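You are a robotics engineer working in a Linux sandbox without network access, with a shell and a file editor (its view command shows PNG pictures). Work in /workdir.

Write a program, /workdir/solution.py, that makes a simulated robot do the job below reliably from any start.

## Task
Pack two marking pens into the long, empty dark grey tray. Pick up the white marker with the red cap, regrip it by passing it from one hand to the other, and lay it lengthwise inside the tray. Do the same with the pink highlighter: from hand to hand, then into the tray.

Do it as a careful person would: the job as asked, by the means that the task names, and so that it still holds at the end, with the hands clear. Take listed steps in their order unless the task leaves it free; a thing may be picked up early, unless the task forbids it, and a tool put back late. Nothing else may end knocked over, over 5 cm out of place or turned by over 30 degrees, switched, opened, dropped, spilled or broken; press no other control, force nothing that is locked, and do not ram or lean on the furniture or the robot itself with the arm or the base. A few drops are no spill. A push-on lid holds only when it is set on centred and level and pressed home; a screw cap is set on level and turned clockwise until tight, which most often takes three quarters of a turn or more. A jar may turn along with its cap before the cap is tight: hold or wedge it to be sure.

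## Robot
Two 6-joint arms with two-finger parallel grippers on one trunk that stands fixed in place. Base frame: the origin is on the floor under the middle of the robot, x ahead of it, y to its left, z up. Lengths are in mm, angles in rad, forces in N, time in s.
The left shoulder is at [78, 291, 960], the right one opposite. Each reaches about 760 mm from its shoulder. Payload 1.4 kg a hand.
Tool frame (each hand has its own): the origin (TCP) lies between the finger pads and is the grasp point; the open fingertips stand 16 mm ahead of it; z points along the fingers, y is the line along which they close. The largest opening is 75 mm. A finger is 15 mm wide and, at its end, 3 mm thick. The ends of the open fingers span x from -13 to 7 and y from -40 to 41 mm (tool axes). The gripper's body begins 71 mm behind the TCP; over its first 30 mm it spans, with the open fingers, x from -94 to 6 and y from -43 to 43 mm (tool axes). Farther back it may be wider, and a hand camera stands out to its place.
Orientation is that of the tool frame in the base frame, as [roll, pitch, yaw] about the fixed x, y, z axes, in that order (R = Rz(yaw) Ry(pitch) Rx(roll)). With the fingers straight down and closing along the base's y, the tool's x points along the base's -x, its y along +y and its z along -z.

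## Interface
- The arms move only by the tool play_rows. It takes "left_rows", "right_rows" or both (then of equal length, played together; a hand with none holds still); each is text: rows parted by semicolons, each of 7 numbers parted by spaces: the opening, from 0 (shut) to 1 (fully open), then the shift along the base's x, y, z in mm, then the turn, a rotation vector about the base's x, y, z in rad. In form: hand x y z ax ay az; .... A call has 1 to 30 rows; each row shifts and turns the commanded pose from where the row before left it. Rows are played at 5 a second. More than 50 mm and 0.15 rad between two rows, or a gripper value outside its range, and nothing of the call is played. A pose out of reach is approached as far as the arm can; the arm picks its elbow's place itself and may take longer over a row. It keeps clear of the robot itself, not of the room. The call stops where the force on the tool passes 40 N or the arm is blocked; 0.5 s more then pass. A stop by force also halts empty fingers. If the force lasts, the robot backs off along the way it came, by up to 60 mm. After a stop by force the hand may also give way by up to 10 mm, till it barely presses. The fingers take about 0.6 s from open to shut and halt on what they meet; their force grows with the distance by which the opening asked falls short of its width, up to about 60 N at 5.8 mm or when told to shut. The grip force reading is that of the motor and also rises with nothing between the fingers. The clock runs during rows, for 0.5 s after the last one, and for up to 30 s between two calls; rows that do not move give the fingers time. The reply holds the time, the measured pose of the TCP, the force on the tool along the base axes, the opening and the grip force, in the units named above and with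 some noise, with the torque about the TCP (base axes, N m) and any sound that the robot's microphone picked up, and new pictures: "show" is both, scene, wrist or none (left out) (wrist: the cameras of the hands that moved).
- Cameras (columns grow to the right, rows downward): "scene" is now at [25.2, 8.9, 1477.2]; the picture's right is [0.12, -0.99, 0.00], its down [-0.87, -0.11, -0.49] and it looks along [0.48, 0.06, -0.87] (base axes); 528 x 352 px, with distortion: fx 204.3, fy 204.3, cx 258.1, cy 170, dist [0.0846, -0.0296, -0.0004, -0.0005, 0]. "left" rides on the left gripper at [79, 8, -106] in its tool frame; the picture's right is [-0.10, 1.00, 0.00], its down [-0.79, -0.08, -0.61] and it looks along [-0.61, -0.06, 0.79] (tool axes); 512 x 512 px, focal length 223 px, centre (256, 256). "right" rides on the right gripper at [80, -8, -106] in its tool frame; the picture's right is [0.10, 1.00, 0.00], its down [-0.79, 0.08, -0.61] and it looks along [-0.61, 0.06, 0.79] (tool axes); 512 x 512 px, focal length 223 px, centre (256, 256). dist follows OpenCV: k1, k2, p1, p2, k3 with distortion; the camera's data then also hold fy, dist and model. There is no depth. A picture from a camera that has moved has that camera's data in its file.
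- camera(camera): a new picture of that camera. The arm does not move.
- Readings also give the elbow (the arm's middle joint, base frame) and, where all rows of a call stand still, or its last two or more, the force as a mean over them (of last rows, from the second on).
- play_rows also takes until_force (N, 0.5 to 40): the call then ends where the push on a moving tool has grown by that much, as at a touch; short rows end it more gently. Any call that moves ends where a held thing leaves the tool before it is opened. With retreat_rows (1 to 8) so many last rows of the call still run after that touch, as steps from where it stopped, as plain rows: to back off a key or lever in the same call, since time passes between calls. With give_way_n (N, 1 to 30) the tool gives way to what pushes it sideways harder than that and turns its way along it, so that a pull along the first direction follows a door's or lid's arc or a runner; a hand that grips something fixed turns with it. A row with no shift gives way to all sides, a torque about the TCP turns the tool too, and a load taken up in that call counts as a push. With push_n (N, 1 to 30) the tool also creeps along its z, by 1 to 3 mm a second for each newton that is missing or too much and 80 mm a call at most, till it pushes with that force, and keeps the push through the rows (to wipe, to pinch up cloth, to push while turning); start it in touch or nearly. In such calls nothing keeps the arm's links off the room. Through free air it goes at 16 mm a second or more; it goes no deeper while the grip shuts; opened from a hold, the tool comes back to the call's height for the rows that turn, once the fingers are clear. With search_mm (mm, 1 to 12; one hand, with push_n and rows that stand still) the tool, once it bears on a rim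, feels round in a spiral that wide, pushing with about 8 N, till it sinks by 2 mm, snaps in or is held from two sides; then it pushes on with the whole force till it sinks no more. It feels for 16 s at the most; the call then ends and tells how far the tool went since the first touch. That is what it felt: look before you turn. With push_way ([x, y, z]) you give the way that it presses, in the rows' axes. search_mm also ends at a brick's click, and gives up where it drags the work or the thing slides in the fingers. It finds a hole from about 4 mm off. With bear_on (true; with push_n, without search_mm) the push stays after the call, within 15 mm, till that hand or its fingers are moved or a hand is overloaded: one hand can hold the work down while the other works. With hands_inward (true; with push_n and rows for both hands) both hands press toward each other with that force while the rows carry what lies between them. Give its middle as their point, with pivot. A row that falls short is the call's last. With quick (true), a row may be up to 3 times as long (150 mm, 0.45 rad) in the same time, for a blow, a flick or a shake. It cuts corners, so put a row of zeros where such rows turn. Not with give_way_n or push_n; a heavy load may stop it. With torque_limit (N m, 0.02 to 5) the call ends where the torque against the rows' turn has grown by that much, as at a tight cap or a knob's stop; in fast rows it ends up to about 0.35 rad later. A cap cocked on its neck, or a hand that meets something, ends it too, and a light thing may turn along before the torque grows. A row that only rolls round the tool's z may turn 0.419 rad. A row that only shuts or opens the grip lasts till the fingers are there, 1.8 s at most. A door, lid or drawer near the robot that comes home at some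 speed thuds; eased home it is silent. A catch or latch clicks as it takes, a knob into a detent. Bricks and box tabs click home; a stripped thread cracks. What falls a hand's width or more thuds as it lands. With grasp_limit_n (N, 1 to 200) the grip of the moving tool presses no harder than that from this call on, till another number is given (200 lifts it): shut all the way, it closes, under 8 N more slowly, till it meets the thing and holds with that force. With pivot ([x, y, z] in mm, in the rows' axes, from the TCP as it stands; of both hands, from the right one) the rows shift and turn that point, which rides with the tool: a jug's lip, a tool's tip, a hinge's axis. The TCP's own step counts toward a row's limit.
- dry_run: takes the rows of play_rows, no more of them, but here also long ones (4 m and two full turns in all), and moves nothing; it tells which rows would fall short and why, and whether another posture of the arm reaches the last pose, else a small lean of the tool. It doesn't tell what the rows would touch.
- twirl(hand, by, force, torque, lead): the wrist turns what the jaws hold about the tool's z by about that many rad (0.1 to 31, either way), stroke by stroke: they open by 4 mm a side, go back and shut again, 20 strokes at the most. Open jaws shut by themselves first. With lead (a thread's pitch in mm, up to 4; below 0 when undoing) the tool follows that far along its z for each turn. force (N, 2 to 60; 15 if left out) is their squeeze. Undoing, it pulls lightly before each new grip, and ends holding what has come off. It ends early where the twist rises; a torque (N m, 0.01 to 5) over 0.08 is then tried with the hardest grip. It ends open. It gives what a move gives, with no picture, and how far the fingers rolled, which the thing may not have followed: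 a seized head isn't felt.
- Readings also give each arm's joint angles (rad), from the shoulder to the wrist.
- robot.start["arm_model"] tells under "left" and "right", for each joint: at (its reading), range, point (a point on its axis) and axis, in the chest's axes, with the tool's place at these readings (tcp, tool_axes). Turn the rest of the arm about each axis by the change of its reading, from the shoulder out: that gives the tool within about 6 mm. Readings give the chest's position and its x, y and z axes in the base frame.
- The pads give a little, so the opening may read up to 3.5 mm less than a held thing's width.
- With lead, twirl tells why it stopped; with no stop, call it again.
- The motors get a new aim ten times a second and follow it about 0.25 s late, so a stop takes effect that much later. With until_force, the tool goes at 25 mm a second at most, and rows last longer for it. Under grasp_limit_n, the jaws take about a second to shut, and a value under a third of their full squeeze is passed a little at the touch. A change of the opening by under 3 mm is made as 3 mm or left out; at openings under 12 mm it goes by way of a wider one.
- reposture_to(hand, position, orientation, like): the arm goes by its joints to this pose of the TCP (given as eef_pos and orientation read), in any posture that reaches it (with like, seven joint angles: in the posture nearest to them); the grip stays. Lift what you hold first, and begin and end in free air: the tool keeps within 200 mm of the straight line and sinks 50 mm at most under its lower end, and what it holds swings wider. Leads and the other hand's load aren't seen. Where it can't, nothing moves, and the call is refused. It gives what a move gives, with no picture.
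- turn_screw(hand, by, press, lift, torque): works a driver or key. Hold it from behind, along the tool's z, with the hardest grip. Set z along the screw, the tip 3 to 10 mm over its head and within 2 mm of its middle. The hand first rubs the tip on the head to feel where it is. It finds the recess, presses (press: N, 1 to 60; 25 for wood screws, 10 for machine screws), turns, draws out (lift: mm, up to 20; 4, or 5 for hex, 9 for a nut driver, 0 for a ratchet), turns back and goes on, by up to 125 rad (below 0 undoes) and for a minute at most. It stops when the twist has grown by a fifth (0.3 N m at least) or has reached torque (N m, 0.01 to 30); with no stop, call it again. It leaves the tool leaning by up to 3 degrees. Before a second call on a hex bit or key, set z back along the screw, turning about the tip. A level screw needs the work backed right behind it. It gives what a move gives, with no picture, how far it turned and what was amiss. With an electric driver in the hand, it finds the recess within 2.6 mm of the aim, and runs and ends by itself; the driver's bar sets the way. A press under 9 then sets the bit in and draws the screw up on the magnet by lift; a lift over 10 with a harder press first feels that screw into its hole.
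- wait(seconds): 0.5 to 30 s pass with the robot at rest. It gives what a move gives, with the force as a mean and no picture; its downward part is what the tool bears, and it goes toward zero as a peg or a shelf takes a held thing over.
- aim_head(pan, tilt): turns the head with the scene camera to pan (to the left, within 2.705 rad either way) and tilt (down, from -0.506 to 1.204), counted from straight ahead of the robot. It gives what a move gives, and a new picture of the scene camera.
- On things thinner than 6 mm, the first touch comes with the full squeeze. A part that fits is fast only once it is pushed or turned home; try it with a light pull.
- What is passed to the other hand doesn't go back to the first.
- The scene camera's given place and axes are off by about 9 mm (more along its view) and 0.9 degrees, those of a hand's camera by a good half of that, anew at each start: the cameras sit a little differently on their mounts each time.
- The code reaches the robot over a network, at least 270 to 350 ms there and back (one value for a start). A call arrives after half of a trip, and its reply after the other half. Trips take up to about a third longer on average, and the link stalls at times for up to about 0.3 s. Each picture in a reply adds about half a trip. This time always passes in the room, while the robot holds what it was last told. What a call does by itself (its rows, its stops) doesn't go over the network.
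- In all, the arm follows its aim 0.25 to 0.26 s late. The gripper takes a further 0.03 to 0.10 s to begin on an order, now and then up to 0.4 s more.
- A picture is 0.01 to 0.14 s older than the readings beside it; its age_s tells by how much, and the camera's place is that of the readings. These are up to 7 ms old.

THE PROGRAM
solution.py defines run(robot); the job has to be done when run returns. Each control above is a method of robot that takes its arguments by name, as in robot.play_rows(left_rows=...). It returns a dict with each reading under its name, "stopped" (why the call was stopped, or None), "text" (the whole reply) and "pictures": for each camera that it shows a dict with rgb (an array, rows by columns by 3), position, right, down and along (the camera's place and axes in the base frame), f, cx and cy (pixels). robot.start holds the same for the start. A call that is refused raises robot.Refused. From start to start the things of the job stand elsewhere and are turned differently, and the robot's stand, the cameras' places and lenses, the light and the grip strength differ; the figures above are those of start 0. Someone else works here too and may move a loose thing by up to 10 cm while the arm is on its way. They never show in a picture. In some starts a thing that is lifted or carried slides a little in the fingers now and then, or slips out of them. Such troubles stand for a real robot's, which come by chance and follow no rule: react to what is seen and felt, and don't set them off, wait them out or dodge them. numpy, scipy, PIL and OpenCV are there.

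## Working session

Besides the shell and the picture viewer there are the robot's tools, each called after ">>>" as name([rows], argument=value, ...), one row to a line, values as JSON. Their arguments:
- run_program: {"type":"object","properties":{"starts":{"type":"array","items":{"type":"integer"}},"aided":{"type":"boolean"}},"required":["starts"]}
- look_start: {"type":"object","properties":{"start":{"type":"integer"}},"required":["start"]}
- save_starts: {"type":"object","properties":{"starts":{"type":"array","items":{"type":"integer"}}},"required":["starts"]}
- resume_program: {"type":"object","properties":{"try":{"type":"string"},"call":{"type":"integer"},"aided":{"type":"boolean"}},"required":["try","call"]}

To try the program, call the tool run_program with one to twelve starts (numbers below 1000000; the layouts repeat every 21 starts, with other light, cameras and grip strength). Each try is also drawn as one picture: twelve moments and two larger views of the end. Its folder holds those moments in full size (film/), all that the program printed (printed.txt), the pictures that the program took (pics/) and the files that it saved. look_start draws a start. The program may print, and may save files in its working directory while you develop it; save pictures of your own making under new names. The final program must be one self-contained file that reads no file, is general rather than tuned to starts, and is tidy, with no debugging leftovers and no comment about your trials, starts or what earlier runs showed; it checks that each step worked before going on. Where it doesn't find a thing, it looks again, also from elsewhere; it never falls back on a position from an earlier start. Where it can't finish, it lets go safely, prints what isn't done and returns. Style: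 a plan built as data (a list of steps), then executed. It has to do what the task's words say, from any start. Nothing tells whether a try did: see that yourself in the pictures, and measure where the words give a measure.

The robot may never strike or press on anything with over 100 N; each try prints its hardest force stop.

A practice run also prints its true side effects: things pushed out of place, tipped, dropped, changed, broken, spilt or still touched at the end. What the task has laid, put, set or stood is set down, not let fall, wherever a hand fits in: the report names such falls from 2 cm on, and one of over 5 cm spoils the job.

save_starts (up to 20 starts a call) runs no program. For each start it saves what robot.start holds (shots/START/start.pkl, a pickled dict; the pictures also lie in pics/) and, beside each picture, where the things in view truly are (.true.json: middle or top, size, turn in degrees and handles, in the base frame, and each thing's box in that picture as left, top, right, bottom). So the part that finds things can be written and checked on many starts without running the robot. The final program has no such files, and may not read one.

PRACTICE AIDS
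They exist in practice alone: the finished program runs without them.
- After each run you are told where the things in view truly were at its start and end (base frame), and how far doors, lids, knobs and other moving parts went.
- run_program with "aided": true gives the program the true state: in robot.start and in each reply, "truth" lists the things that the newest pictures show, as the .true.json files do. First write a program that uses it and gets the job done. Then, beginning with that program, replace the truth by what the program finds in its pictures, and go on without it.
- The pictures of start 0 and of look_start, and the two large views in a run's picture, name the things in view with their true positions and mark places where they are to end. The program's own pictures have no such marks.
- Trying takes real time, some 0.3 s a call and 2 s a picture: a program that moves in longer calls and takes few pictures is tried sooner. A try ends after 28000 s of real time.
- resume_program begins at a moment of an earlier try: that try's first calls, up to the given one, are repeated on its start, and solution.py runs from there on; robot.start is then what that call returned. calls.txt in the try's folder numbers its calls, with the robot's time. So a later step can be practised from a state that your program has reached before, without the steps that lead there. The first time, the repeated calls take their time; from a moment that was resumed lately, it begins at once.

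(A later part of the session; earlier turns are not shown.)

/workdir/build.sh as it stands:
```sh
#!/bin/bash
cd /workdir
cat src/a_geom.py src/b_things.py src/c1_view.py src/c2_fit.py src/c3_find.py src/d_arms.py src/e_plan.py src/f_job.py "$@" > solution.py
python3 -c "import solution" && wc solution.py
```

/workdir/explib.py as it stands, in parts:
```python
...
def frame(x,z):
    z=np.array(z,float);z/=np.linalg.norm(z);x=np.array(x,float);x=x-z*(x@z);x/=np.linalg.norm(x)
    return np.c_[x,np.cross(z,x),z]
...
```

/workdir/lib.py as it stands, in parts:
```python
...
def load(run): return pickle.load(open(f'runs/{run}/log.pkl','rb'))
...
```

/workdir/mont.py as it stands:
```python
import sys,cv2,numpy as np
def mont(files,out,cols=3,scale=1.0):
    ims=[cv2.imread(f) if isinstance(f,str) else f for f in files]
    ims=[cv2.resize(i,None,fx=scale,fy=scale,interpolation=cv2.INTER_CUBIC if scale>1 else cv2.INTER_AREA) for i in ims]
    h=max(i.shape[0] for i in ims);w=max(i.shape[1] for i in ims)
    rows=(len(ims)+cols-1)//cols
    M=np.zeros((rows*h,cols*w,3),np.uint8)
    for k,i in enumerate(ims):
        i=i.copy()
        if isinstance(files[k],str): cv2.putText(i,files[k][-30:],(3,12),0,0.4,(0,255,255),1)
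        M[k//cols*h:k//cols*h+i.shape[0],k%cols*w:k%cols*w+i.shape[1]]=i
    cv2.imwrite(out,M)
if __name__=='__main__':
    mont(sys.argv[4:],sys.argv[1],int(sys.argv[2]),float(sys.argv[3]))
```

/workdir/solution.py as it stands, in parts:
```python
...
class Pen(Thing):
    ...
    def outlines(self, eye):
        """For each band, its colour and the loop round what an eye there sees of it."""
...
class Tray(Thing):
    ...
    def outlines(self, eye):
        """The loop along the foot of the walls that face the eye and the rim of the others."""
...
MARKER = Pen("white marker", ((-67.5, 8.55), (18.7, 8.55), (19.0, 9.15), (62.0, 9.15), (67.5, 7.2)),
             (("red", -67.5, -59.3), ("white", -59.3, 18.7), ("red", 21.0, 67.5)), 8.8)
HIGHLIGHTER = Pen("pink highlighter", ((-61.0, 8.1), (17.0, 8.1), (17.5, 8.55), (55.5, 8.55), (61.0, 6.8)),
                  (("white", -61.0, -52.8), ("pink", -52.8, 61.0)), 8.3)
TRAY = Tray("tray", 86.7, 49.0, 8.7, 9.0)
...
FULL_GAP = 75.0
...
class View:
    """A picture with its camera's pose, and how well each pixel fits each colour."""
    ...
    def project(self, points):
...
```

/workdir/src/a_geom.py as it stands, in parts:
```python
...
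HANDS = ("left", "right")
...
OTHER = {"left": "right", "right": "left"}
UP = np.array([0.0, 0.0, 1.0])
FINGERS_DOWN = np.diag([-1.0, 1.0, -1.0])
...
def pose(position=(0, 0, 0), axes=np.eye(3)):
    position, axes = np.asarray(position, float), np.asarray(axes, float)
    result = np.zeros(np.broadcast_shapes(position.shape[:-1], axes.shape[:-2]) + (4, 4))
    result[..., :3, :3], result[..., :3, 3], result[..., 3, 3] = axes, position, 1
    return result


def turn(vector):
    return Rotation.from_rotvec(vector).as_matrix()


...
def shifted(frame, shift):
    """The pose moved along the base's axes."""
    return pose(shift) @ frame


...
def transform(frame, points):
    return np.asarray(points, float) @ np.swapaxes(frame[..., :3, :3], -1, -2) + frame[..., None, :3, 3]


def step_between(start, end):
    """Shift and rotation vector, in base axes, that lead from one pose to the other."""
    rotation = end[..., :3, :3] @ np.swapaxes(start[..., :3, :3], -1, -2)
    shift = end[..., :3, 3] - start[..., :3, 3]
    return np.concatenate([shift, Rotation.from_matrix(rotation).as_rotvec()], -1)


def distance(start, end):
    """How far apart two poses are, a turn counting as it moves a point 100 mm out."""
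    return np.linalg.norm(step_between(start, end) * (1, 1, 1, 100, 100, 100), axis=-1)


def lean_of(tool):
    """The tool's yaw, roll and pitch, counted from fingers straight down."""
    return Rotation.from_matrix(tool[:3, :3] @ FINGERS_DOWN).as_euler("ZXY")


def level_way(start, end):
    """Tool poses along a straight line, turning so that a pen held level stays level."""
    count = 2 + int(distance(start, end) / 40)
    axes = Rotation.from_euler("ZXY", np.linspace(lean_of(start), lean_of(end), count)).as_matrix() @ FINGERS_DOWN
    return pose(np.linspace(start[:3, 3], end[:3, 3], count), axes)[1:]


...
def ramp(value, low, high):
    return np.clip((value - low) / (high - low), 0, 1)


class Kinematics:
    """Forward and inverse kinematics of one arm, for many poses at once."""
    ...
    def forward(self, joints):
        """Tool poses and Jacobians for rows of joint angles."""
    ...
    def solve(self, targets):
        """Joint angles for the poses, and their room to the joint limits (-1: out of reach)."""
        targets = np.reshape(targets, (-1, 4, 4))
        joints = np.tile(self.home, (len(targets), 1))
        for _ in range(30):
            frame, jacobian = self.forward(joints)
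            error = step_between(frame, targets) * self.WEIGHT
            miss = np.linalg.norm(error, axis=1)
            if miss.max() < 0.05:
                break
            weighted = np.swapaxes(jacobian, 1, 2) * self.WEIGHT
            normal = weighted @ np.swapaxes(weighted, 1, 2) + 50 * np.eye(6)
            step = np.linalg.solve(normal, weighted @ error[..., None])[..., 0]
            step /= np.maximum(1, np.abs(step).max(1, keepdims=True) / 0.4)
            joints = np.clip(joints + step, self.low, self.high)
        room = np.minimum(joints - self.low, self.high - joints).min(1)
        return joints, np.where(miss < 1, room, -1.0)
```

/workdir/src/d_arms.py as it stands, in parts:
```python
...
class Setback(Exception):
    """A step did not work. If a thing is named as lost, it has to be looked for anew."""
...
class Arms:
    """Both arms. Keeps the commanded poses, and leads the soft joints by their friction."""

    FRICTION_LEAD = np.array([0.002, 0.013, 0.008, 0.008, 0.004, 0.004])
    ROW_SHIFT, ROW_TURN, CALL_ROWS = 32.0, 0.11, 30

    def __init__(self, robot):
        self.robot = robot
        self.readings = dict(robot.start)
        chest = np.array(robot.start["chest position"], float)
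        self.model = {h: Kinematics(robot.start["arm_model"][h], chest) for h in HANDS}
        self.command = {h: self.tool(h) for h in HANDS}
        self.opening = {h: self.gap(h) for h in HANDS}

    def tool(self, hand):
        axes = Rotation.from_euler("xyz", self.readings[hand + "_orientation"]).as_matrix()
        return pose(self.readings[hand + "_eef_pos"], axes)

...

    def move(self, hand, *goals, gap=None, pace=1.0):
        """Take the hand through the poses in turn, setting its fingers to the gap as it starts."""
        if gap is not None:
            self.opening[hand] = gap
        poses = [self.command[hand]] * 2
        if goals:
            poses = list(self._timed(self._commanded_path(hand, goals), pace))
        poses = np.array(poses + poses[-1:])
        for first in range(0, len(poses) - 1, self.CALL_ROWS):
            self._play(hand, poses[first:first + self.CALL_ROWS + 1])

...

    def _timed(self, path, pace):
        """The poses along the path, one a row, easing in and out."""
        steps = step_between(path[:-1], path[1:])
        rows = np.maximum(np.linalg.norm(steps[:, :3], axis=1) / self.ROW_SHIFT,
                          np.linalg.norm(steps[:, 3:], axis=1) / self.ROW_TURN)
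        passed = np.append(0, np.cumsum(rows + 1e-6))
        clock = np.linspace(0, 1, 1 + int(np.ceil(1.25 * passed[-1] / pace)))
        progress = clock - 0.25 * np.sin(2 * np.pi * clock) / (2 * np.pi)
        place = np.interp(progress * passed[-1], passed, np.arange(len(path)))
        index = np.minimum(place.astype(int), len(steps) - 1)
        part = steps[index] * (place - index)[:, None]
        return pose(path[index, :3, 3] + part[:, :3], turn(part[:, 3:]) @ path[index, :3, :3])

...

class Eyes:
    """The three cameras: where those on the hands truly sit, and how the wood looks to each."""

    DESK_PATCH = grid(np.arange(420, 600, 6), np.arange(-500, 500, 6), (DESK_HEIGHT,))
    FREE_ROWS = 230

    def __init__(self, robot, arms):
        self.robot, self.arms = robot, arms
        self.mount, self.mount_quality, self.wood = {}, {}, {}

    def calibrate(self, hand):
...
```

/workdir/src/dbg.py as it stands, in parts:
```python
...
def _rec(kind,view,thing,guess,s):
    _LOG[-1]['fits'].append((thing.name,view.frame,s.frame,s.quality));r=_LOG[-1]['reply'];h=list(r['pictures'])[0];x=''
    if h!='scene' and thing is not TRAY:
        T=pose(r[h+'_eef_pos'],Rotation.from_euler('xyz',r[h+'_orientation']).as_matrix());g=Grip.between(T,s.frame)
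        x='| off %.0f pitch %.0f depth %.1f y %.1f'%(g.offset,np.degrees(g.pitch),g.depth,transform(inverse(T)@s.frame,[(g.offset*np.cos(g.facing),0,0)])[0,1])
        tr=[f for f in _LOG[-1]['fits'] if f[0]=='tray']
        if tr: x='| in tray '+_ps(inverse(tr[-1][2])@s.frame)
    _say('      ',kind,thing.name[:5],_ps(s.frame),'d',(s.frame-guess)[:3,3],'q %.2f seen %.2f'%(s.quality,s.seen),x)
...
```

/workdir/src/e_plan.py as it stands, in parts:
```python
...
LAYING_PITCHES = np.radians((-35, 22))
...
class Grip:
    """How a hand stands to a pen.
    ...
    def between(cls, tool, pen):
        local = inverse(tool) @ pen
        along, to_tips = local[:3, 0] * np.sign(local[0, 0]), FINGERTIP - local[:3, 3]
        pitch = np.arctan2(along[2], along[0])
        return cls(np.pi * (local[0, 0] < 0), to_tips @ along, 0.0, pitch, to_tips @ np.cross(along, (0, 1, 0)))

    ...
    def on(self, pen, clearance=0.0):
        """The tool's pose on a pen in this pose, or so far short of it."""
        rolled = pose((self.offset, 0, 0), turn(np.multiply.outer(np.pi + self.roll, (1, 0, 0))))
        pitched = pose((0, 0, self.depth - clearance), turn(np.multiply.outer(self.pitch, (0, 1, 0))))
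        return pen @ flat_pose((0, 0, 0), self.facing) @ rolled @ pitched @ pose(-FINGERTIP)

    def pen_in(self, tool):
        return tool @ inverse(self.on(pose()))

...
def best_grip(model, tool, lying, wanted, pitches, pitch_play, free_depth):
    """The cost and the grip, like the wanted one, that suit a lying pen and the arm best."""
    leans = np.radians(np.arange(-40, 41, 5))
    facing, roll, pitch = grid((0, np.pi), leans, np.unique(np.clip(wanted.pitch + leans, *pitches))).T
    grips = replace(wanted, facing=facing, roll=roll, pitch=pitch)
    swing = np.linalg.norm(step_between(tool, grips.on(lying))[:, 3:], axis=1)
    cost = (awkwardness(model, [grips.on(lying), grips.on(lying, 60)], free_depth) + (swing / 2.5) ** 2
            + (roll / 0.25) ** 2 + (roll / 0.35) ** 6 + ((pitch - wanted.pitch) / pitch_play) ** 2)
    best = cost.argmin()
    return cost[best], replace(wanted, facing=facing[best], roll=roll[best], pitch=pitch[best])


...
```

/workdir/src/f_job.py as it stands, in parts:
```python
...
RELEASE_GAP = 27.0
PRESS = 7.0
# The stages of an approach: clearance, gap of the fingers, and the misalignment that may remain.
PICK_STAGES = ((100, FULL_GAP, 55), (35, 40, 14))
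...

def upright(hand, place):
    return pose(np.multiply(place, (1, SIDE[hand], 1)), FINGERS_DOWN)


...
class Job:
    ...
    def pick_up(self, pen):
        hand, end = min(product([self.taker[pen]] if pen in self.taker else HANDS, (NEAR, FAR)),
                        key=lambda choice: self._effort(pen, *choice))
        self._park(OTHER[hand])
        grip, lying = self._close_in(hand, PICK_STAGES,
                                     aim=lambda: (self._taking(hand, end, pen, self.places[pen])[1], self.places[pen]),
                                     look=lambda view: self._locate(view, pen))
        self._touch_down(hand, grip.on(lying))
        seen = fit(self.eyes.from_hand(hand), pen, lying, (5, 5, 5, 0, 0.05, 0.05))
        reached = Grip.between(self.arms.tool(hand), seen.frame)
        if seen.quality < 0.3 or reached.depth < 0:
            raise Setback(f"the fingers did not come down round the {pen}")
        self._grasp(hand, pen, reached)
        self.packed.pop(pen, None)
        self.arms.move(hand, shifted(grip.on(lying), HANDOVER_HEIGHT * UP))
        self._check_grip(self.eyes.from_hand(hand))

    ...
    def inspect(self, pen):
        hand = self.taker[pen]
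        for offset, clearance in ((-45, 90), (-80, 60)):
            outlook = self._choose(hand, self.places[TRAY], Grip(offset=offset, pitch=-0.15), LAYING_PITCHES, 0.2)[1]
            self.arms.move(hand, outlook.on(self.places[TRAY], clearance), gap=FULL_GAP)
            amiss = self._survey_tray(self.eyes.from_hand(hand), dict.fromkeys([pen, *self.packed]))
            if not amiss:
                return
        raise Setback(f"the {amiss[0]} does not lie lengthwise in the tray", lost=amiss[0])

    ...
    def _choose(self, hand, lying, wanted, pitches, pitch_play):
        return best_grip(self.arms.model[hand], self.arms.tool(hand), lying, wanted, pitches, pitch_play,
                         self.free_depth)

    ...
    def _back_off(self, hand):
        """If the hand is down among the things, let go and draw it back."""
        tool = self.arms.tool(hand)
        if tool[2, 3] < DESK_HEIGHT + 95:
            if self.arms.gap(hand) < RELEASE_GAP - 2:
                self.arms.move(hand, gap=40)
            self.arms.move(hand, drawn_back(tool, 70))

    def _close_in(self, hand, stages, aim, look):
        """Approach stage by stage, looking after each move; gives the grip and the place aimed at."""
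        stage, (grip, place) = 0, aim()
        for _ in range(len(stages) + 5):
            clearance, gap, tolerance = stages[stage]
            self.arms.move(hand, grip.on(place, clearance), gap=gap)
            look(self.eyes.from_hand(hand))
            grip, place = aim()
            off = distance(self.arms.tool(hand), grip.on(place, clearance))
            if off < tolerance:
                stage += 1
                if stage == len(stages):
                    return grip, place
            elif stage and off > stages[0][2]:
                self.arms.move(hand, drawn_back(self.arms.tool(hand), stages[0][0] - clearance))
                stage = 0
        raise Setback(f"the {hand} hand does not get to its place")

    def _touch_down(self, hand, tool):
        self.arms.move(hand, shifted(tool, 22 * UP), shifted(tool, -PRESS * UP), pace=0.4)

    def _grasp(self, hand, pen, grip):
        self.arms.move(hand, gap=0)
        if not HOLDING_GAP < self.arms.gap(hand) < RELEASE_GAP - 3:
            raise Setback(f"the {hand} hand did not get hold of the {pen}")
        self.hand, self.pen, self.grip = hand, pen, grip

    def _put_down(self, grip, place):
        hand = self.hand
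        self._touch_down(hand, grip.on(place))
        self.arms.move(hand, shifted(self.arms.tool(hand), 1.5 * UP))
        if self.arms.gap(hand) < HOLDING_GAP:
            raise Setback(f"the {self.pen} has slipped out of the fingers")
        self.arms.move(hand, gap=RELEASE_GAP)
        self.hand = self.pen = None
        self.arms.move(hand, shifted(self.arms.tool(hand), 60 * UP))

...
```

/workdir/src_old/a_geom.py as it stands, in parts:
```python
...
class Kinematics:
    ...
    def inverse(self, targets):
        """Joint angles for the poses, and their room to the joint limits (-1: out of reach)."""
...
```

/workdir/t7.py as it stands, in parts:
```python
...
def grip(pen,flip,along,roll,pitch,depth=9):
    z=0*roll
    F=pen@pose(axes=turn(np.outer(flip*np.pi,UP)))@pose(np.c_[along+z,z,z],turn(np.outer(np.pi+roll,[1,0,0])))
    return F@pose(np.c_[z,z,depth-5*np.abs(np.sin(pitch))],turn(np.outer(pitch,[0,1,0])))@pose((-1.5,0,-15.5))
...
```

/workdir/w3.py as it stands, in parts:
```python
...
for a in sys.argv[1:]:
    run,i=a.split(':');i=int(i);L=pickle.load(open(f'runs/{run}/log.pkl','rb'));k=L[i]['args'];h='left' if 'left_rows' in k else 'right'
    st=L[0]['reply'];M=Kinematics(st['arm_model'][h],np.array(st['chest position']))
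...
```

```bash
cd /workdir && python3 - <<'E'
s=open('src/a_geom.py').read()
old=s[s.index("            weighted = np.swapaxes(jacobian"):s.index("            step /= np.maximum")]
new='''            columns = np.swapaxes(jacobian, 1, 2) * self.WEIGHT
            for _ in range(2):
                normal = columns @ np.swapaxes(columns, 1, 2) + np.multiply.outer(50 + 20 * miss, np.eye(6))
                step = np.linalg.solve(normal, columns @ error[..., None])[..., 0]
                columns[np.where(step > 0, joints >= self.high, joints <= self.low)] = 0
'''
s=s.replace(old,new).replace('"""Joint angles for the poses, and their room to the joint limits (-1: out of reach)."""','"""Joint angles that come nearest to the poses, and their room to the limits (-1: out of reach)."""')
s=s.replace('''def distance(start, end):''','''def stepped(frame, step):
    return pose(frame[..., :3, 3] + step[..., :3], turn(step[..., 3:]) @ frame[..., :3, :3])


def distance(start, end):''')
open('src/a_geom.py','w').write(s)
s=open('src/d_arms.py').read()
old=s[s.index("    def move(self"):s.index("    def _timed(")]
new='''    def move(self, hand, goal, gap=None):
        """Take the hand through free air, setting its fingers to the gap as it starts."""
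        if gap is not None:
            self.opening[hand] = gap
        path, expected = self._path(hand, level_way(self.tool(hand), goal))
        self._play(hand, self._timed(path, pace=1.0))
        # A hand that ends far from its goal was commanded elsewhere than reckoned, as after a stop.
        share = ramp(distance(expected, self.tool(hand)), 1, 12)
        self.command[hand] = stepped(path[-1], share * step_between(expected, self.tool(hand)))

    def touch_down(self, hand, goal):
        """Lower the hand slowly till it bears lightly on what lies at the goal."""
        route = [shifted(goal, height * UP) for height in (22, 8, -self.PRESS)]
        self._play(hand, self._timed(self._path(hand, route)[0], pace=0.4))

    def set_gap(self, hand, gap):
        self.opening[hand] = gap
        self._play(hand, np.array([self.command[hand]] * 3))

    def _path(self, hand, route):
        """The poses to command for a route, and where the hand should then come to rest."""
        model = self.model[hand]
        commanded, *joints = model.solve([self.command[hand], self.tool(hand), *route])[0]
        lead, aims = commanded - joints[0], []
        for before, after in zip(joints, joints[1:]):
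            way = after - before
            limit = np.maximum(self.FRICTION_LEAD, lead * np.sign(way) * (np.abs(after - joints[0]) < 0.05))
            lead = np.clip(lead + 3 * way, -limit, limit)
            aims.append(np.clip(after + lead, model.low, model.high))
        *path, expected = model.forward(np.array([*aims, joints[-1]]))[0]
        return np.array([self.command[hand], *path]), expected

'''
s=s.replace(old,new)
s=s.replace('''        progress = clock - 0.25 * np.sin(2 * np.pi * clock) / (2 * np.pi)
''','''        progress = np.append(clock - 0.25 * np.sin(2 * np.pi * clock) / (2 * np.pi), 1)
''')
old=s[s.index("        part = steps[index]"):s.index("\n\nclass Eyes")]
new='''        return stepped(path[index], steps[index] * (place - index)[:, None])

    def _play(self, hand, poses):
        opening = np.clip(self.opening[hand] / FULL_GAP, 0, 1)
        rows = [" ".join(f"{value:.5f}" for value in (opening, *step))
                for step in step_between(poses[:-1], poses[1:])]
        for first in range(0, len(rows), self.CALL_ROWS):
            batch = rows[first:first + self.CALL_ROWS]
            self.readings.update(self.robot.play_rows(**{hand + "_rows": ";".join(batch)}))
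            self.command[hand] = poses[first + len(batch)]
            if self.readings["stopped"]:
                self.command = {h: self.tool(h) for h in HANDS}
                raise Setback(self.readings["stopped"])
'''
s=s.replace(old,new).replace("    ROW_SHIFT, ROW_TURN, CALL_ROWS = 32.0, 0.11, 30\n","    ROW_SHIFT, ROW_TURN, CALL_ROWS = 32.0, 0.11, 30\n    PRESS = 7.0\n")
open('src/d_arms.py','w').write(s)
s=open('src/f_job.py').read()
s=s.replace("PRESS = 7.0\n","").replace('''    def _touch_down(self, hand, tool):
        self.arms.move(hand, shifted(tool, 22 * UP), shifted(tool, -PRESS * UP), pace=0.4)

''','').replace("self._touch_down(","self.arms.touch_down(")
s=s.replace("self.arms.move(hand, gap=40)","self.arms.set_gap(hand, 40)").replace("self.arms.move(hand, gap=0)","self.arms.set_gap(hand, 0)").replace("self.arms.move(hand, gap=RELEASE_GAP)","self.arms.set_gap(hand, RELEASE_GAP)")
open('src/f_job.py','w').write(s)
E
./build.sh src/dbg.py
cat > w4.py <<'E'
import pickle,time
from solution import *
st=pickle.load(open('shots/0/start.pkl','rb'));M=Kinematics(st['arm_model']['right'],np.array(st['chest position']))
P=lambda p,a:pose(p,Rotation.from_euler('ZXY',np.radians(a)).as_matrix()@FINGERS_DOWN)
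for a,b in [(P((488,200,826),(13,61,-35)),P((509,-4,841),(95,-4,-19))),(P((478,171,802),(8,62,-5)),P((590,130,841),(110,-25,-19))),(P((523,-237,826),(61,0,-9)),P((509,-168,810),(0,62,-5)))]:
    W=level_way(a,b);q,r=M.solve(W);F=M.forward(q)[0]
    for w,f,rr in zip(W,F,r): print(w[:3,3],(f-w)[:3,3],np.degrees(lean_of(f)-lean_of(w)),'%.2f'%rr)
    print()
rng=np.random.default_rng(0)
q=rng.uniform([-1,0,.4,-1,.4,-2],[1,1.5,2.5,1.5,2.7,2],(3000,6));F=M.forward(q)[0];ok=(F[:,2,2]<-.4)&(F[:,2,3]>750)&(F[:,2,3]<1000)
t=time.time();qq,r=M.solve(F[ok]);print(ok.sum(),(r<0).sum(),time.time()-t,q[ok][r<0])
E
python3 w4.py
cat > show.py <<'E'
import pickle,sys
from solution import *
from mont import mont
TH={t.name:t for t in (MARKER,HIGHLIGHTER,TRAY)}
ims=[]
for a in sys.argv[1:]:
    run,ids=a.split(':');L=pickle.load(open(f'runs/{run}/log.pkl','rb'))
    ids=[i for k in ids.split(',') for i in (range(int(k.split('-')[0]),int(k.split('-')[-1])+1))]
    for i in ids:
        if i>=len(L): break
        e=L[i]
        for c,p in e['reply'].get('pictures',{}).items():
            im=p['rgb'][...,::-1].copy()
            for k,(n,vf,F,q) in enumerate(e['fits']):
                v=View(p,vf)
                for _,loop in TH[n].outlines((inverse(F)@vf)[:3,3]):
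                    for u in v.project(transform(F,loop))[::2]:
                        if abs(u).max()<3000: cv2.circle(im,tuple(np.round(u*8).astype(int)),6,(0,255,0),-1,cv2.LINE_AA,3)
                cv2.putText(im,'%s %.2f'%(n[:5],q),(5,36+16*k),0,0.5,(0,255,255),1)
            cv2.putText(im,f"{run[4:]} {i} {e['tag'][:22]} {c}",(5,16),0,0.55,(0,255,255),2);ims.append(im[:420])
mont(ims,'v/a.png',min(len(ims),3) if len(ims)<=9 else 4,1 if len(ims)<=9 else .78)
E
python3 show.py 007_start0:34-42 007_start7:71-79
```

```text
 1092  5450 50351 solution.py
[491.  170.9 828.1] [-0.  0. -0.] [0. 0. 0.] 0.79
[494.  141.7 830.3] [-0. -0.  0.] [ 0.  0. -0.] 0.40
[497.  112.6 832.4] [-5.2 -2.9 -0.9] [-0.1 -0.2 -2.2] -1.00
[500.   83.4 834.6] [-10.6  -6.   -2.3] [-0.5 -1.5 -4.1] -1.00
[503.   54.3 836.7] [-10.7  -6.2  -2.7] [-0.7 -2.5 -3.6] -1.00
[506.   25.1 838.9] [-5.3 -3.1 -1.5] [-0.3 -1.6 -1.4] -1.00
[509.  -4. 841.] [-0. -0.  0.] [0. 0. 0.] 0.42

[494.  165.1 807.6] [-17.   -9.9  -0.6] [ 0.3  1.8 -7.1] -1.00
[510.  159.3 813.1] [-34.3 -21.5  -3.7] [  0.5   1.1 -14.9] -1.00
[526.  153.4 818.7] [-43.4 -30.6  -7.4] [ -0.3  -2.8 -18.7] -1.00
[542.  147.6 824.3] [-43.9 -34.7  -9.4] [ -1.5  -7.7 -18.1] -1.00
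[558.  141.7 829.9] [-37.6 -32.2  -8.7] [ -2.1 -10.6 -13.8] -1.00
[574.  135.9 835.4] [-27.4 -23.9  -6.3] [-1.9 -9.9 -7.8] -1.00
[590. 130. 841.] [-15.5 -12.6  -3.3] [-1.2 -6.1 -2.7] -1.00

[ 520.2 -223.2  822.8] [-0.  0. -0.] [-0. -0. -0.] 0.23
[ 517.4 -209.4  819.6] [-0.6  0.  -0.2] [ 0.  -0.1 -0.2] -1.00
[ 514.6 -195.6  816.4] [-0.  0. -0.] [ 0. -0. -0.] 0.00
[ 511.8 -181.8  813.2] [0. 0. 0.] [-0.  0.  0.] 0.33
[ 509. -168.  810.] [0. 0. 0.] [-0.  0. -0.] 0.46

800 0 0.06792807579040527 []
```

View /workdir/v/a.png

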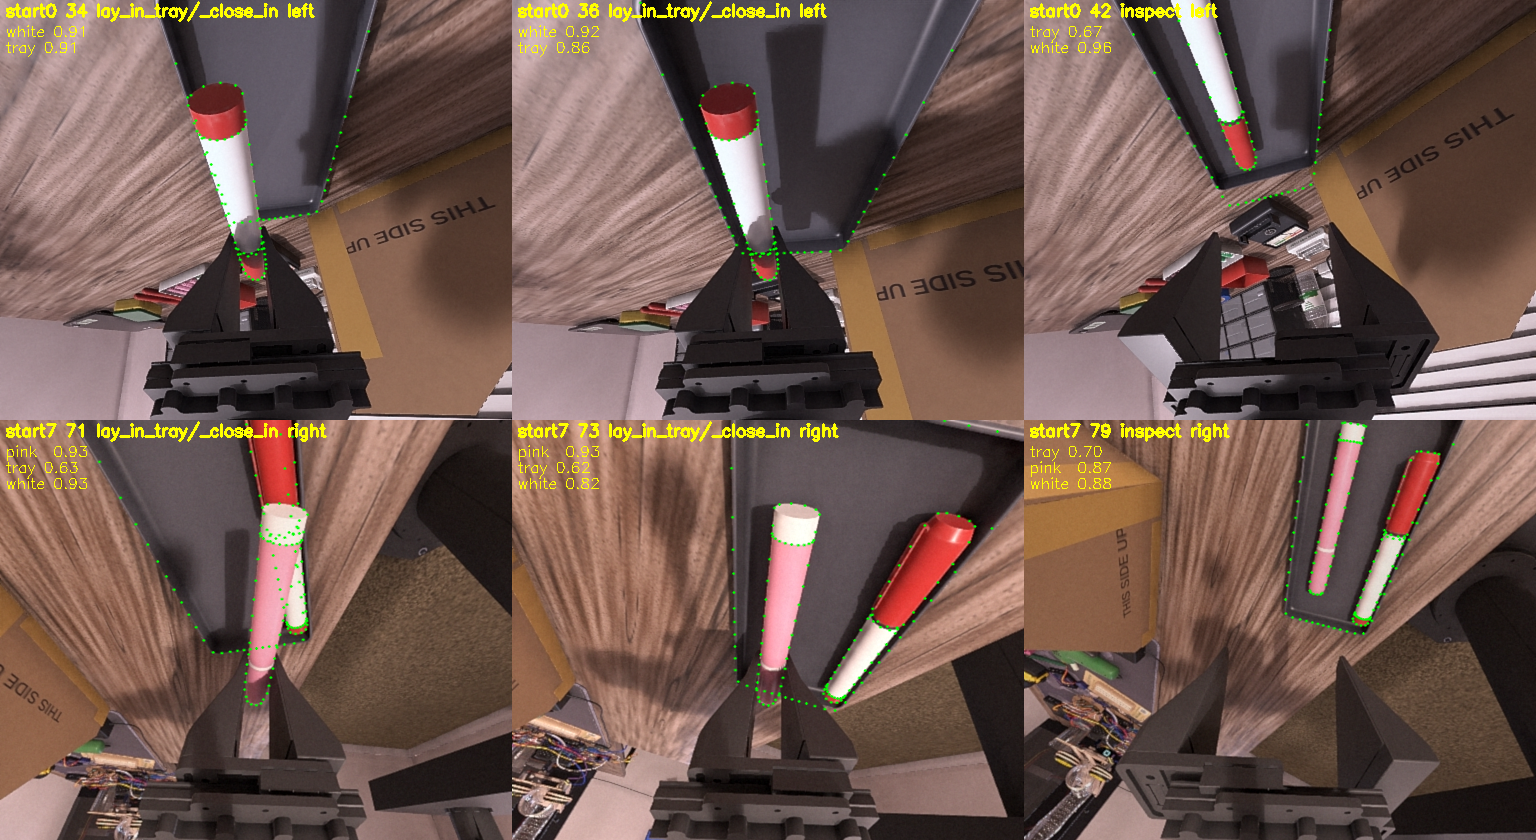

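```bash
cd /workdir && python3 - <<'E'
s=open('src/e_plan.py').read()
s=s.replace('''    def pen_in(self, tool):''','''    def over(self, thing, clearance):
        """Like on, but moved along the thing so that the hand's camera sees all of it."""
        offset = -(32 + (clearance - self.depth) * np.sin(self.pitch)) / np.cos(self.pitch)
        return replace(self, offset=offset).on(thing, clearance)

    def pen_in(self, tool):''')
s=s.replace('''        rolled = pose((self.offset, 0, 0), turn(np.multiply.outer(np.pi + self.roll, (1, 0, 0))))
        pitched = pose((0, 0, self.depth - clearance), turn(np.multiply.outer(self.pitch, (0, 1, 0))))
''','''        rolled = pose(np.multiply.outer(self.offset, AHEAD), turn(np.multiply.outer(np.pi + self.roll, AHEAD)))
        pitched = pose((self.depth - clearance) * UP, turn(np.multiply.outer(self.pitch, ACROSS)))
''').replace("np.cross(along, (0, 1, 0))","np.cross(along, ACROSS)").replace("grips.on(lying, 60)]","grips.over(lying, 90)]")
open('src/e_plan.py','w').write(s)
s=open('src/a_geom.py').read().replace("UP = np.array([0.0, 0.0, 1.0])","AHEAD, ACROSS, UP = np.eye(3)");open('src/a_geom.py','w').write(s)
s=open('src/f_job.py').read()
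old=s[s.index("# The stages of an approach"):s.index("\n\ndef upright")]
new='''# The stages of an approach: stance, clearance, gap of the fingers, and the misalignment that may remain.
PICK_STAGES = ((Grip.over, 100, FULL_GAP, 55), (Grip.on, 35, 40, 14))
TAKE_STAGES = ((Grip.on, 70, 60, 35), (Grip.on, 30, 44, 12), (Grip.on, 0, 44, 8))
LAY_STAGES = ((Grip.over, 90, 0, 50), (Grip.on, 32, 0, 14))
'''
s=s.replace(old,new)
s=s.replace('''            clearance, gap, tolerance = stages[stage]
            self.arms.move(hand, grip.on(place, clearance), gap=gap)''','''            stance, clearance, gap, tolerance = stages[stage]
            self.arms.move(hand, stance(grip, place, clearance), gap=gap)''').replace("self.arms.tool(hand), grip.on(place, clearance))","self.arms.tool(hand), stance(grip, place, clearance))").replace("off > stages[0][2]","off > stages[0][3]").replace("stages[0][0] - clearance","stages[0][1] - clearance")
s=s.replace('''        for offset, clearance in ((-45, 90), (-80, 60)):
            outlook = self._choose(hand, self.places[TRAY], Grip(offset=offset, pitch=-0.15), LAYING_PITCHES, 0.2)[1]
            self.arms.move(hand, outlook.on(self.places[TRAY], clearance), gap=FULL_GAP)''','''        outlook = self._choose(hand, self.places[TRAY], Grip(pitch=-0.2), LAYING_PITCHES, 0.5)[1]
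        for clearance in (110, 75):
            self.arms.move(hand, outlook.over(self.places[TRAY], clearance), gap=FULL_GAP)''')
open('src/f_job.py','w').write(s)
E
./build.sh src/dbg.py
```

```text
 1097  5485 50700 solution.py
```

>>> run_program(starts=[0,1,2,4,5,6,7,8,9,12,15,17], aided=true)

```text
start 0: the program ran to its end; ended at 202 s after 91 calls; force stops 0; side effects: none; picture: runs/008_start0/film.png
truly, at the start (base frame, mm): marker pen middle [588.0, -122.0, 759.0], turned 41.0 degrees; craft stick tray middle [553.0, 31.0, 759.0], turned -31.0 degrees; highlighter middle [600.0, 225.0, 758.0], turned 20.0 degrees
truly, at the end (base frame, mm): marker pen middle [548.0, 18.0, 762.0], turned -31.0 degrees; craft stick tray middle [576.0, 30.0, 759.0], turned -32.0 degrees; highlighter middle [587.0, 67.0, 762.0], turned 147.0 degrees; adapter cord middle [655.0, 484.0, 752.0]
truly, parts that move: test button slides from 0 (shut) to 2 (open) mm: -0 at the start, -0 to -0 on the way, -0 at the end; top drawer unit drawer slides from 0 (shut) to 455 (open) mm: 0 at the start, 0 to 0 on the way, 0 at the end; kitchen scale tare button slides from 0 (shut) to 2 (open) mm: -0 at the start, -0 to -0 on the way, -0 at the end
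Setback: the tray is not seen where it was
Both pens were passed from hand to hand and lie lengthwise in the tray.

start 1: the program ran to its end; ended at 160 s after 82 calls; force stops 0; side effects: none; picture: runs/008_start1/film.png
truly, at the start (base frame, mm): marker pen middle [504.0, -264.0, 759.0], turned 61.0 degrees; craft stick tray middle [486.0, -15.0, 759.0], turned 4.0 degrees; highlighter middle [455.0, 134.0, 758.0], turned -117.0 degrees
truly, at the end (base frame, mm): marker pen middle [484.0, -6.0, 762.0], turned -1.0 degrees; craft stick tray middle [493.0, -24.0, 759.0], turned 6.0 degrees; highlighter middle [503.0, -40.0, 762.0], turned -174.0 degrees; adapter cord middle [655.0, 484.0, 752.0]
truly, parts that move: test button slides from 0 (shut) to 2 (open) mm: -0 at the start, -0 to -0 on the way, -0 at the end; top drawer unit drawer slides from 0 (shut) to 455 (open) mm: 0 at the start, 0 to 0 on the way, 0 at the end
Both pens were passed from hand to hand and lie lengthwise in the tray.

start 2: the program ran to its end; ended at 160 s after 79 calls; force stops 0; side effects: none; picture: runs/008_start2/film.png
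truly, at the start (base frame, mm): marker pen middle [459.0, -160.0, 759.0], turned -94.0 degrees; craft stick tray middle [523.0, 26.0, 759.0], turned 90.0 degrees; highlighter middle [484.0, 275.0, 758.0], turned 101.0 degrees
truly, at the end (base frame, mm): marker pen middle [490.0, 24.0, 762.0], turned 91.0 degrees; craft stick tray middle [519.0, 26.0, 759.0], turned 90.0 degrees; highlighter middle [542.0, 26.0, 762.0], turned -88.0 degrees; adapter cord middle [655.0, 534.0, 752.0]
truly, parts that move: test button slides from 0 (shut) to 2 (open) mm: -0 at the start, -0 to -0 on the way, -0 at the end; top drawer unit drawer slides from 0 (shut) to 455 (open) mm: 0 at the start, 0 to 0 on the way, 0 at the end; tester needle turns from 0 (shut) to 84 (open) degrees: 0 at the start, 0 to 0 on the way, 0 at the end
Both pens were passed from hand to hand and lie lengthwise in the tray.

start 4: the program ran to its end; ended at 165 s after 79 calls; force stops 0; side effects: none; picture: runs/008_start4/film.png
truly, at the start (base frame, mm): marker pen middle [444.0, -241.0, 759.0], turned -6.0 degrees; craft stick tray middle [501.0, 36.0, 759.0], turned -88.0 degrees; highlighter middle [464.0, 226.0, 758.0], turned 11.0 degrees
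truly, at the end (base frame, mm): marker pen middle [481.0, 42.0, 763.0], turned -89.0 degrees; craft stick tray middle [503.0, 41.0, 759.0], turned -87.0 degrees; highlighter middle [529.0, 39.0, 762.0], turned 92.0 degrees; adapter cord middle [655.0, 584.0, 752.0]
truly, parts that move: test button slides from 0 (shut) to 2 (open) mm: -0 at the start, -0 to -0 on the way, -0 at the end; kitchen scale tare button slides from 0 (shut) to 2 (open) mm: -0 at the start, -0 to -0 on the way, -0 at the end; top drawer unit drawer slides from 0 (shut) to 455 (open) mm: 0 at the start, 0 to 0 on the way, 0 at the end
Both pens were passed from hand to hand and lie lengthwise in the tray.

start 5: the program ran to its end; ended at 165 s after 81 calls; force stops 0; side effects: none; picture: runs/008_start5/film.png
truly, at the start (base frame, mm): marker pen middle [598.0, -241.0, 759.0], turned -87.0 degrees; craft stick tray middle [474.0, -13.0, 759.0], turned 11.0 degrees; highlighter middle [585.0, 195.0, 758.0], turned -5.0 degrees
truly, at the end (base frame, mm): marker pen middle [467.0, 10.0, 762.0], turned 6.0 degrees; craft stick tray middle [474.0, -11.0, 759.0], turned 12.0 degrees; highlighter middle [485.0, -32.0, 762.0], turned 12.0 degrees; adapter cord middle [655.0, 534.0, 752.0]
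truly, parts that move: test button slides from 0 (shut) to 2 (open) mm: -0 at the start, -0 to -0 on the way, -0 at the end; top drawer unit drawer slides from 0 (shut) to 455 (open) mm: 0 at the start, 0 to 0 on the way, 0 at the end
Both pens were passed from hand to hand and lie lengthwise in the tray.

start 6: the program ran to its end; ended at 156 s after 75 calls; force stops 0; side effects: none; picture: runs/008_start6/film.png
truly, at the start (base frame, mm): marker pen middle [487.0, -346.0, 759.0], turned 148.0 degrees; craft stick tray middle [483.0, -34.0, 759.0], turned -72.0 degrees; highlighter middle [466.0, 213.0, 758.0], turned -40.0 degrees; rechargeable AA battery middle [660.0, -180.0, 761.0], turned 0.0 degrees; rechargeable AA battery middle [660.0, -200.0, 761.0], turned 0.0 degrees; test button middle [666.0, -85.0, 771.0], slid to -0.0 (shut 0.0, open 2.0); AA battery middle [660.0, -220.0, 761.0], turned 0.0 degrees; AA battery middle [660.0, -240.0, 761.0], turned 0.0 degrees; battery tray middle [660.0, -230.0, 760.0], turned -90.0 degrees; AA battery middle [660.0, -260.0, 761.0], turned 0.0 degrees; battery tester middle [675.0, -85.0, 767.0], turned -90.0 degrees; AA battery middle [660.0, -280.0, 761.0], turned 0.0 degrees; 9 volt adapter middle [672.0, 295.0, 776.0], turned -90.0 degrees; target box middle [733.0, 130.0, 851.0], turned -90.0 degrees
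truly, at the end (base frame, mm): marker pen middle [456.0, -51.0, 762.0], turned 109.0 degrees; craft stick tray middle [487.0, -35.0, 759.0], turned -71.0 degrees; highlighter middle [506.0, -30.0, 762.0], turned -71.0 degrees; adapter cord middle [605.0, 484.0, 752.0]; sponge middle [675.0, -445.0, 766.0]
truly, parts that move: test button slides from 0 (shut) to 2 (open) mm: -0 at the start, -0 to -0 on the way, -0 at the end; top drawer unit drawer slides from 0 (shut) to 455 (open) mm: 0 at the start, 0 to 0 on the way, 0 at the end; tester needle turns from 0 (shut) to 84 (open) degrees: 0 at the start, 0 to 0 on the way, 0 at the end
Both pens were passed from hand to hand and lie lengthwise in the tray.

start 7: the program ran to its end; ended at 200 s after 98 calls; force stops 0; side effects: none; picture: runs/008_start7/film.png
truly, at the start (base frame, mm): marker pen middle [527.0, -291.0, 759.0], turned -79.0 degrees; craft stick tray middle [491.0, -31.0, 759.0], turned -87.0 degrees; highlighter middle [615.0, 116.0, 758.0], turned -100.0 degrees
truly, at the end (base frame, mm): marker pen middle [465.0, -31.0, 762.0], turned -89.0 degrees; craft stick tray middle [498.0, -34.0, 759.0], turned -85.0 degrees; highlighter middle [513.0, -31.0, 762.0], turned -85.0 degrees
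truly, parts that move: test button slides from 0 (shut) to 2 (open) mm: -0 at the start, -0 to -0 on the way, -0 at the end; top drawer unit drawer slides from 0 (shut) to 455 (open) mm: 0 at the start, 0 to 0 on the way, 0 at the end
Setback: the pink highlighter has slid in the fingers
Both pens were passed from hand to hand and lie lengthwise in the tray.

start 8: the program ran to its end; ended at 159 s after 78 calls; force stops 0; side effects: none; picture: runs/008_start8/film.png
truly, at the start (base frame, mm): marker pen middle [519.0, -321.0, 759.0], turned -60.0 degrees; craft stick tray middle [478.0, -4.0, 759.0], turned -115.0 degrees; highlighter middle [477.0, 162.0, 758.0], turned 11.0 degrees; battery tester middle [675.0, -35.0, 767.0], turned -90.0 degrees; kitchen scale tare button middle [624.0, -612.0, 769.0], slid to -0.0 (shut 0.0, open 2.0); target box middle [733.0, 180.0, 851.0], turned -90.0 degrees
truly, at the end (base frame, mm): marker pen middle [443.0, 12.0, 763.0], turned 65.0 degrees; craft stick tray middle [472.0, 0.0, 759.0], turned -115.0 degrees; highlighter middle [487.0, -10.0, 762.0], turned 65.0 degrees; adapter cord middle [605.0, 534.0, 752.0]; sponge middle [675.0, -395.0, 766.0]; 9 volt adapter middle [672.0, 345.0, 776.0], turned -90.0 degrees
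truly, parts that move: kitchen scale tare button slides from 0 (shut) to 2 (open) mm: -0 at the start, -0 to -0 on the way, -0 at the end; test button slides from 0 (shut) to 2 (open) mm: -0 at the start, -0 to -0 on the way, -0 at the end; top drawer unit drawer slides from 0 (shut) to 455 (open) mm: 0 at the start, 0 to 0 on the way, 0 at the end; tester needle turns from 0 (shut) to 84 (open) degrees: 0 at the start, 0 to 0 on the way, 0 at the end
Both pens were passed from hand to hand and lie lengthwise in the tray.

start 9: the program ran to its end; ended at 152 s after 80 calls; force stops 0; side effects: none; picture: runs/008_start9/film.png
truly, at the start (base frame, mm): marker pen middle [525.0, -185.0, 759.0], turned -64.0 degrees; craft stick tray middle [545.0, 28.0, 759.0], turned 159.0 degrees
truly, at the end (base frame, mm): marker pen middle [551.0, 5.0, 762.0], turned -23.0 degrees; craft stick tray middle [557.0, 29.0, 759.0], turned 159.0 degrees; highlighter middle [589.0, 50.0, 762.0], turned 159.0 degrees; adapter cord middle [655.0, 584.0, 752.0]
truly, parts that move: test button slides from 0 (shut) to 2 (open) mm: -0 at the start, -0 to -0 on the way, -0 at the end; top drawer unit drawer slides from 0 (shut) to 455 (open) mm: 0 at the start, 0 to 0 on the way, 0 at the end; kitchen scale tare button slides from 0 (shut) to 2 (open) mm: -0 at the start, -0 to -0 on the way, -0 at the end
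Both pens were passed from hand to hand and lie lengthwise in the tray.

start 12: the program ran to its end; ended at 327 s after 130 calls; force stops 0; side effects: none; picture: runs/008_start12/film.png
truly, at the start (base frame, mm): marker pen middle [452.0, -258.0, 759.0], turned -43.0 degrees; craft stick tray middle [540.0, -57.0, 759.0], turned 84.0 degrees; highlighter middle [566.0, 155.0, 758.0], turned -169.0 degrees; rechargeable AA battery middle [710.0, -180.0, 761.0], turned 0.0 degrees; rechargeable AA battery middle [710.0, -200.0, 761.0], turned 0.0 degrees; AA battery middle [710.0, -220.0, 761.0], turned 0.0 degrees; AA battery middle [710.0, -240.0, 761.0], turned 0.0 degrees; battery tray middle [710.0, -230.0, 760.0], turned -90.0 degrees; AA battery middle [710.0, -260.0, 761.0], turned 0.0 degrees; AA battery middle [710.0, -280.0, 761.0], turned 0.0 degrees; test button middle [716.0, -85.0, 771.0], slid to -0.0 (shut 0.0, open 2.0); battery tester middle [725.0, -85.0, 767.0], turned -90.0 degrees
truly, at the end (base frame, mm): marker pen middle [462.0, -204.0, 759.0], turned -3.0 degrees; craft stick tray middle [540.0, -57.0, 759.0], turned 84.0 degrees; highlighter middle [566.0, 155.0, 758.0], turned -169.0 degrees; adapter cord middle [655.0, 484.0, 752.0]
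truly, parts that move: test button slides from 0 (shut) to 2 (open) mm: -0 at the start, -0 to -0 on the way, -0 at the end; kitchen scale tare button slides from 0 (shut) to 2 (open) mm: -0 at the start, -0 to -0 on the way, -0 at the end; top drawer unit drawer slides from 0 (shut) to 455 (open) mm: 0 at the start, 0 to 0 on the way, 0 at the end
Setback: the left hand does not see the white marker that it is to take
Setback: the left hand does not see the white marker that it is to take
Setback: the left hand does not see the white marker that it is to take
Setback: the left hand does not see the white marker that it is to take
Setback: the left hand does not see the white marker that it is to take
Setback: the left hand does not see the white marker that it is to take
Setback: the left hand does not see the white marker that it is to take
Setback: the left hand does not see the white marker that it is to take
Setback: the left hand does not see the white marker that it is to take
Setback: the left hand does not see the white marker that it is to take
Setback: the left hand does not see the white marker that it is to take
Setback: the left hand does not see the white marker that it is to take
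Setback: the left hand does not see the white marker that it is to take
Setback: the left hand does not see the white marker that it is to take
Setback: the left hand does not see the white marker that it is to take
Setback: the left hand does not see the white marker that it is to take
Not done: hand over white marker; lay in tray white marker; inspect white marker; pick up pink highlighter; hand over pink highlighter; lay in tray pink highlighter; inspect pink highlighter; withdraw left; withdraw right

start 15: the program ran to its end; ended at 146 s after 75 calls; force stops 0; side effects: none; picture: runs/008_start15/film.png
truly, at the start (base frame, mm): marker pen middle [565.0, -249.0, 759.0], turned -113.0 degrees; craft stick tray middle [581.0, -50.0, 759.0], turned 172.0 degrees; highlighter middle [495.0, 76.0, 758.0], turned -42.0 degrees
truly, at the end (base frame, mm): marker pen middle [585.0, -87.0, 762.0], turned 172.0 degrees; craft stick tray middle [587.0, -53.0, 759.0], turned 172.0 degrees; highlighter middle [592.0, -35.0, 762.0], turned -10.0 degrees
truly, parts that move: test button slides from 0 (shut) to 2 (open) mm: -0 at the start, -0 to -0 on the way, -0 at the end; top drawer unit drawer slides from 0 (shut) to 455 (open) mm: 0 at the start, 0 to 0 on the way, 0 at the end
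Both pens were passed from hand to hand and lie lengthwise in the tray.

start 17: the program ran to its end; ended at 169 s after 81 calls; force stops 0; side effects: none; picture: runs/008_start17/film.png
truly, at the start (base frame, mm): marker pen middle [440.0, -194.0, 759.0], turned 60.0 degrees; craft stick tray middle [503.0, -5.0, 759.0], turned -99.0 degrees; highlighter middle [585.0, 193.0, 758.0], turned -84.0 degrees; AA battery middle [660.0, -190.0, 761.0], turned 0.0 degrees; AA battery middle [660.0, -170.0, 761.0], turned 0.0 degrees; AA battery middle [660.0, -210.0, 761.0], turned 0.0 degrees; rechargeable AA battery middle [660.0, -150.0, 761.0], turned 0.0 degrees; AA battery middle [660.0, -230.0, 761.0], turned 0.0 degrees; battery tray middle [660.0, -180.0, 760.0], turned -90.0 degrees; rechargeable AA battery middle [660.0, -130.0, 761.0], turned 0.0 degrees; battery tester middle [675.0, -35.0, 767.0], turned -90.0 degrees; pliers middle [707.0, -303.0, 758.0], turned 9.0 degrees; sponge middle [675.0, -395.0, 766.0]
truly, at the end (base frame, mm): marker pen middle [482.0, 5.0, 763.0], turned -102.0 degrees; craft stick tray middle [504.0, 0.0, 759.0], turned -98.0 degrees; highlighter middle [529.0, 5.0, 762.0], turned 80.0 degrees; adapter cord middle [605.0, 534.0, 752.0]; sponge middle [675.0, -395.0, 766.0]; 9 volt adapter middle [672.0, 345.0, 776.0], turned -90.0 degrees
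truly, parts that move: kitchen scale tare button slides from 0 (shut) to 2 (open) mm: -0 at the start, -0 to -0 on the way, -0 at the end; test button slides from 0 (shut) to 2 (open) mm: -0 at the start, -0 to -0 on the way, -0 at the end; top drawer unit drawer slides from 0 (shut) to 455 (open) mm: 0 at the start, 0 to 0 on the way, 0 at the end; tester needle turns from 0 (shut) to 84 (open) degrees: 0 at the start, 0 to 0 on the way, 0 at the end
Both pens were passed from hand to hand and lie lengthwise in the tray.
```

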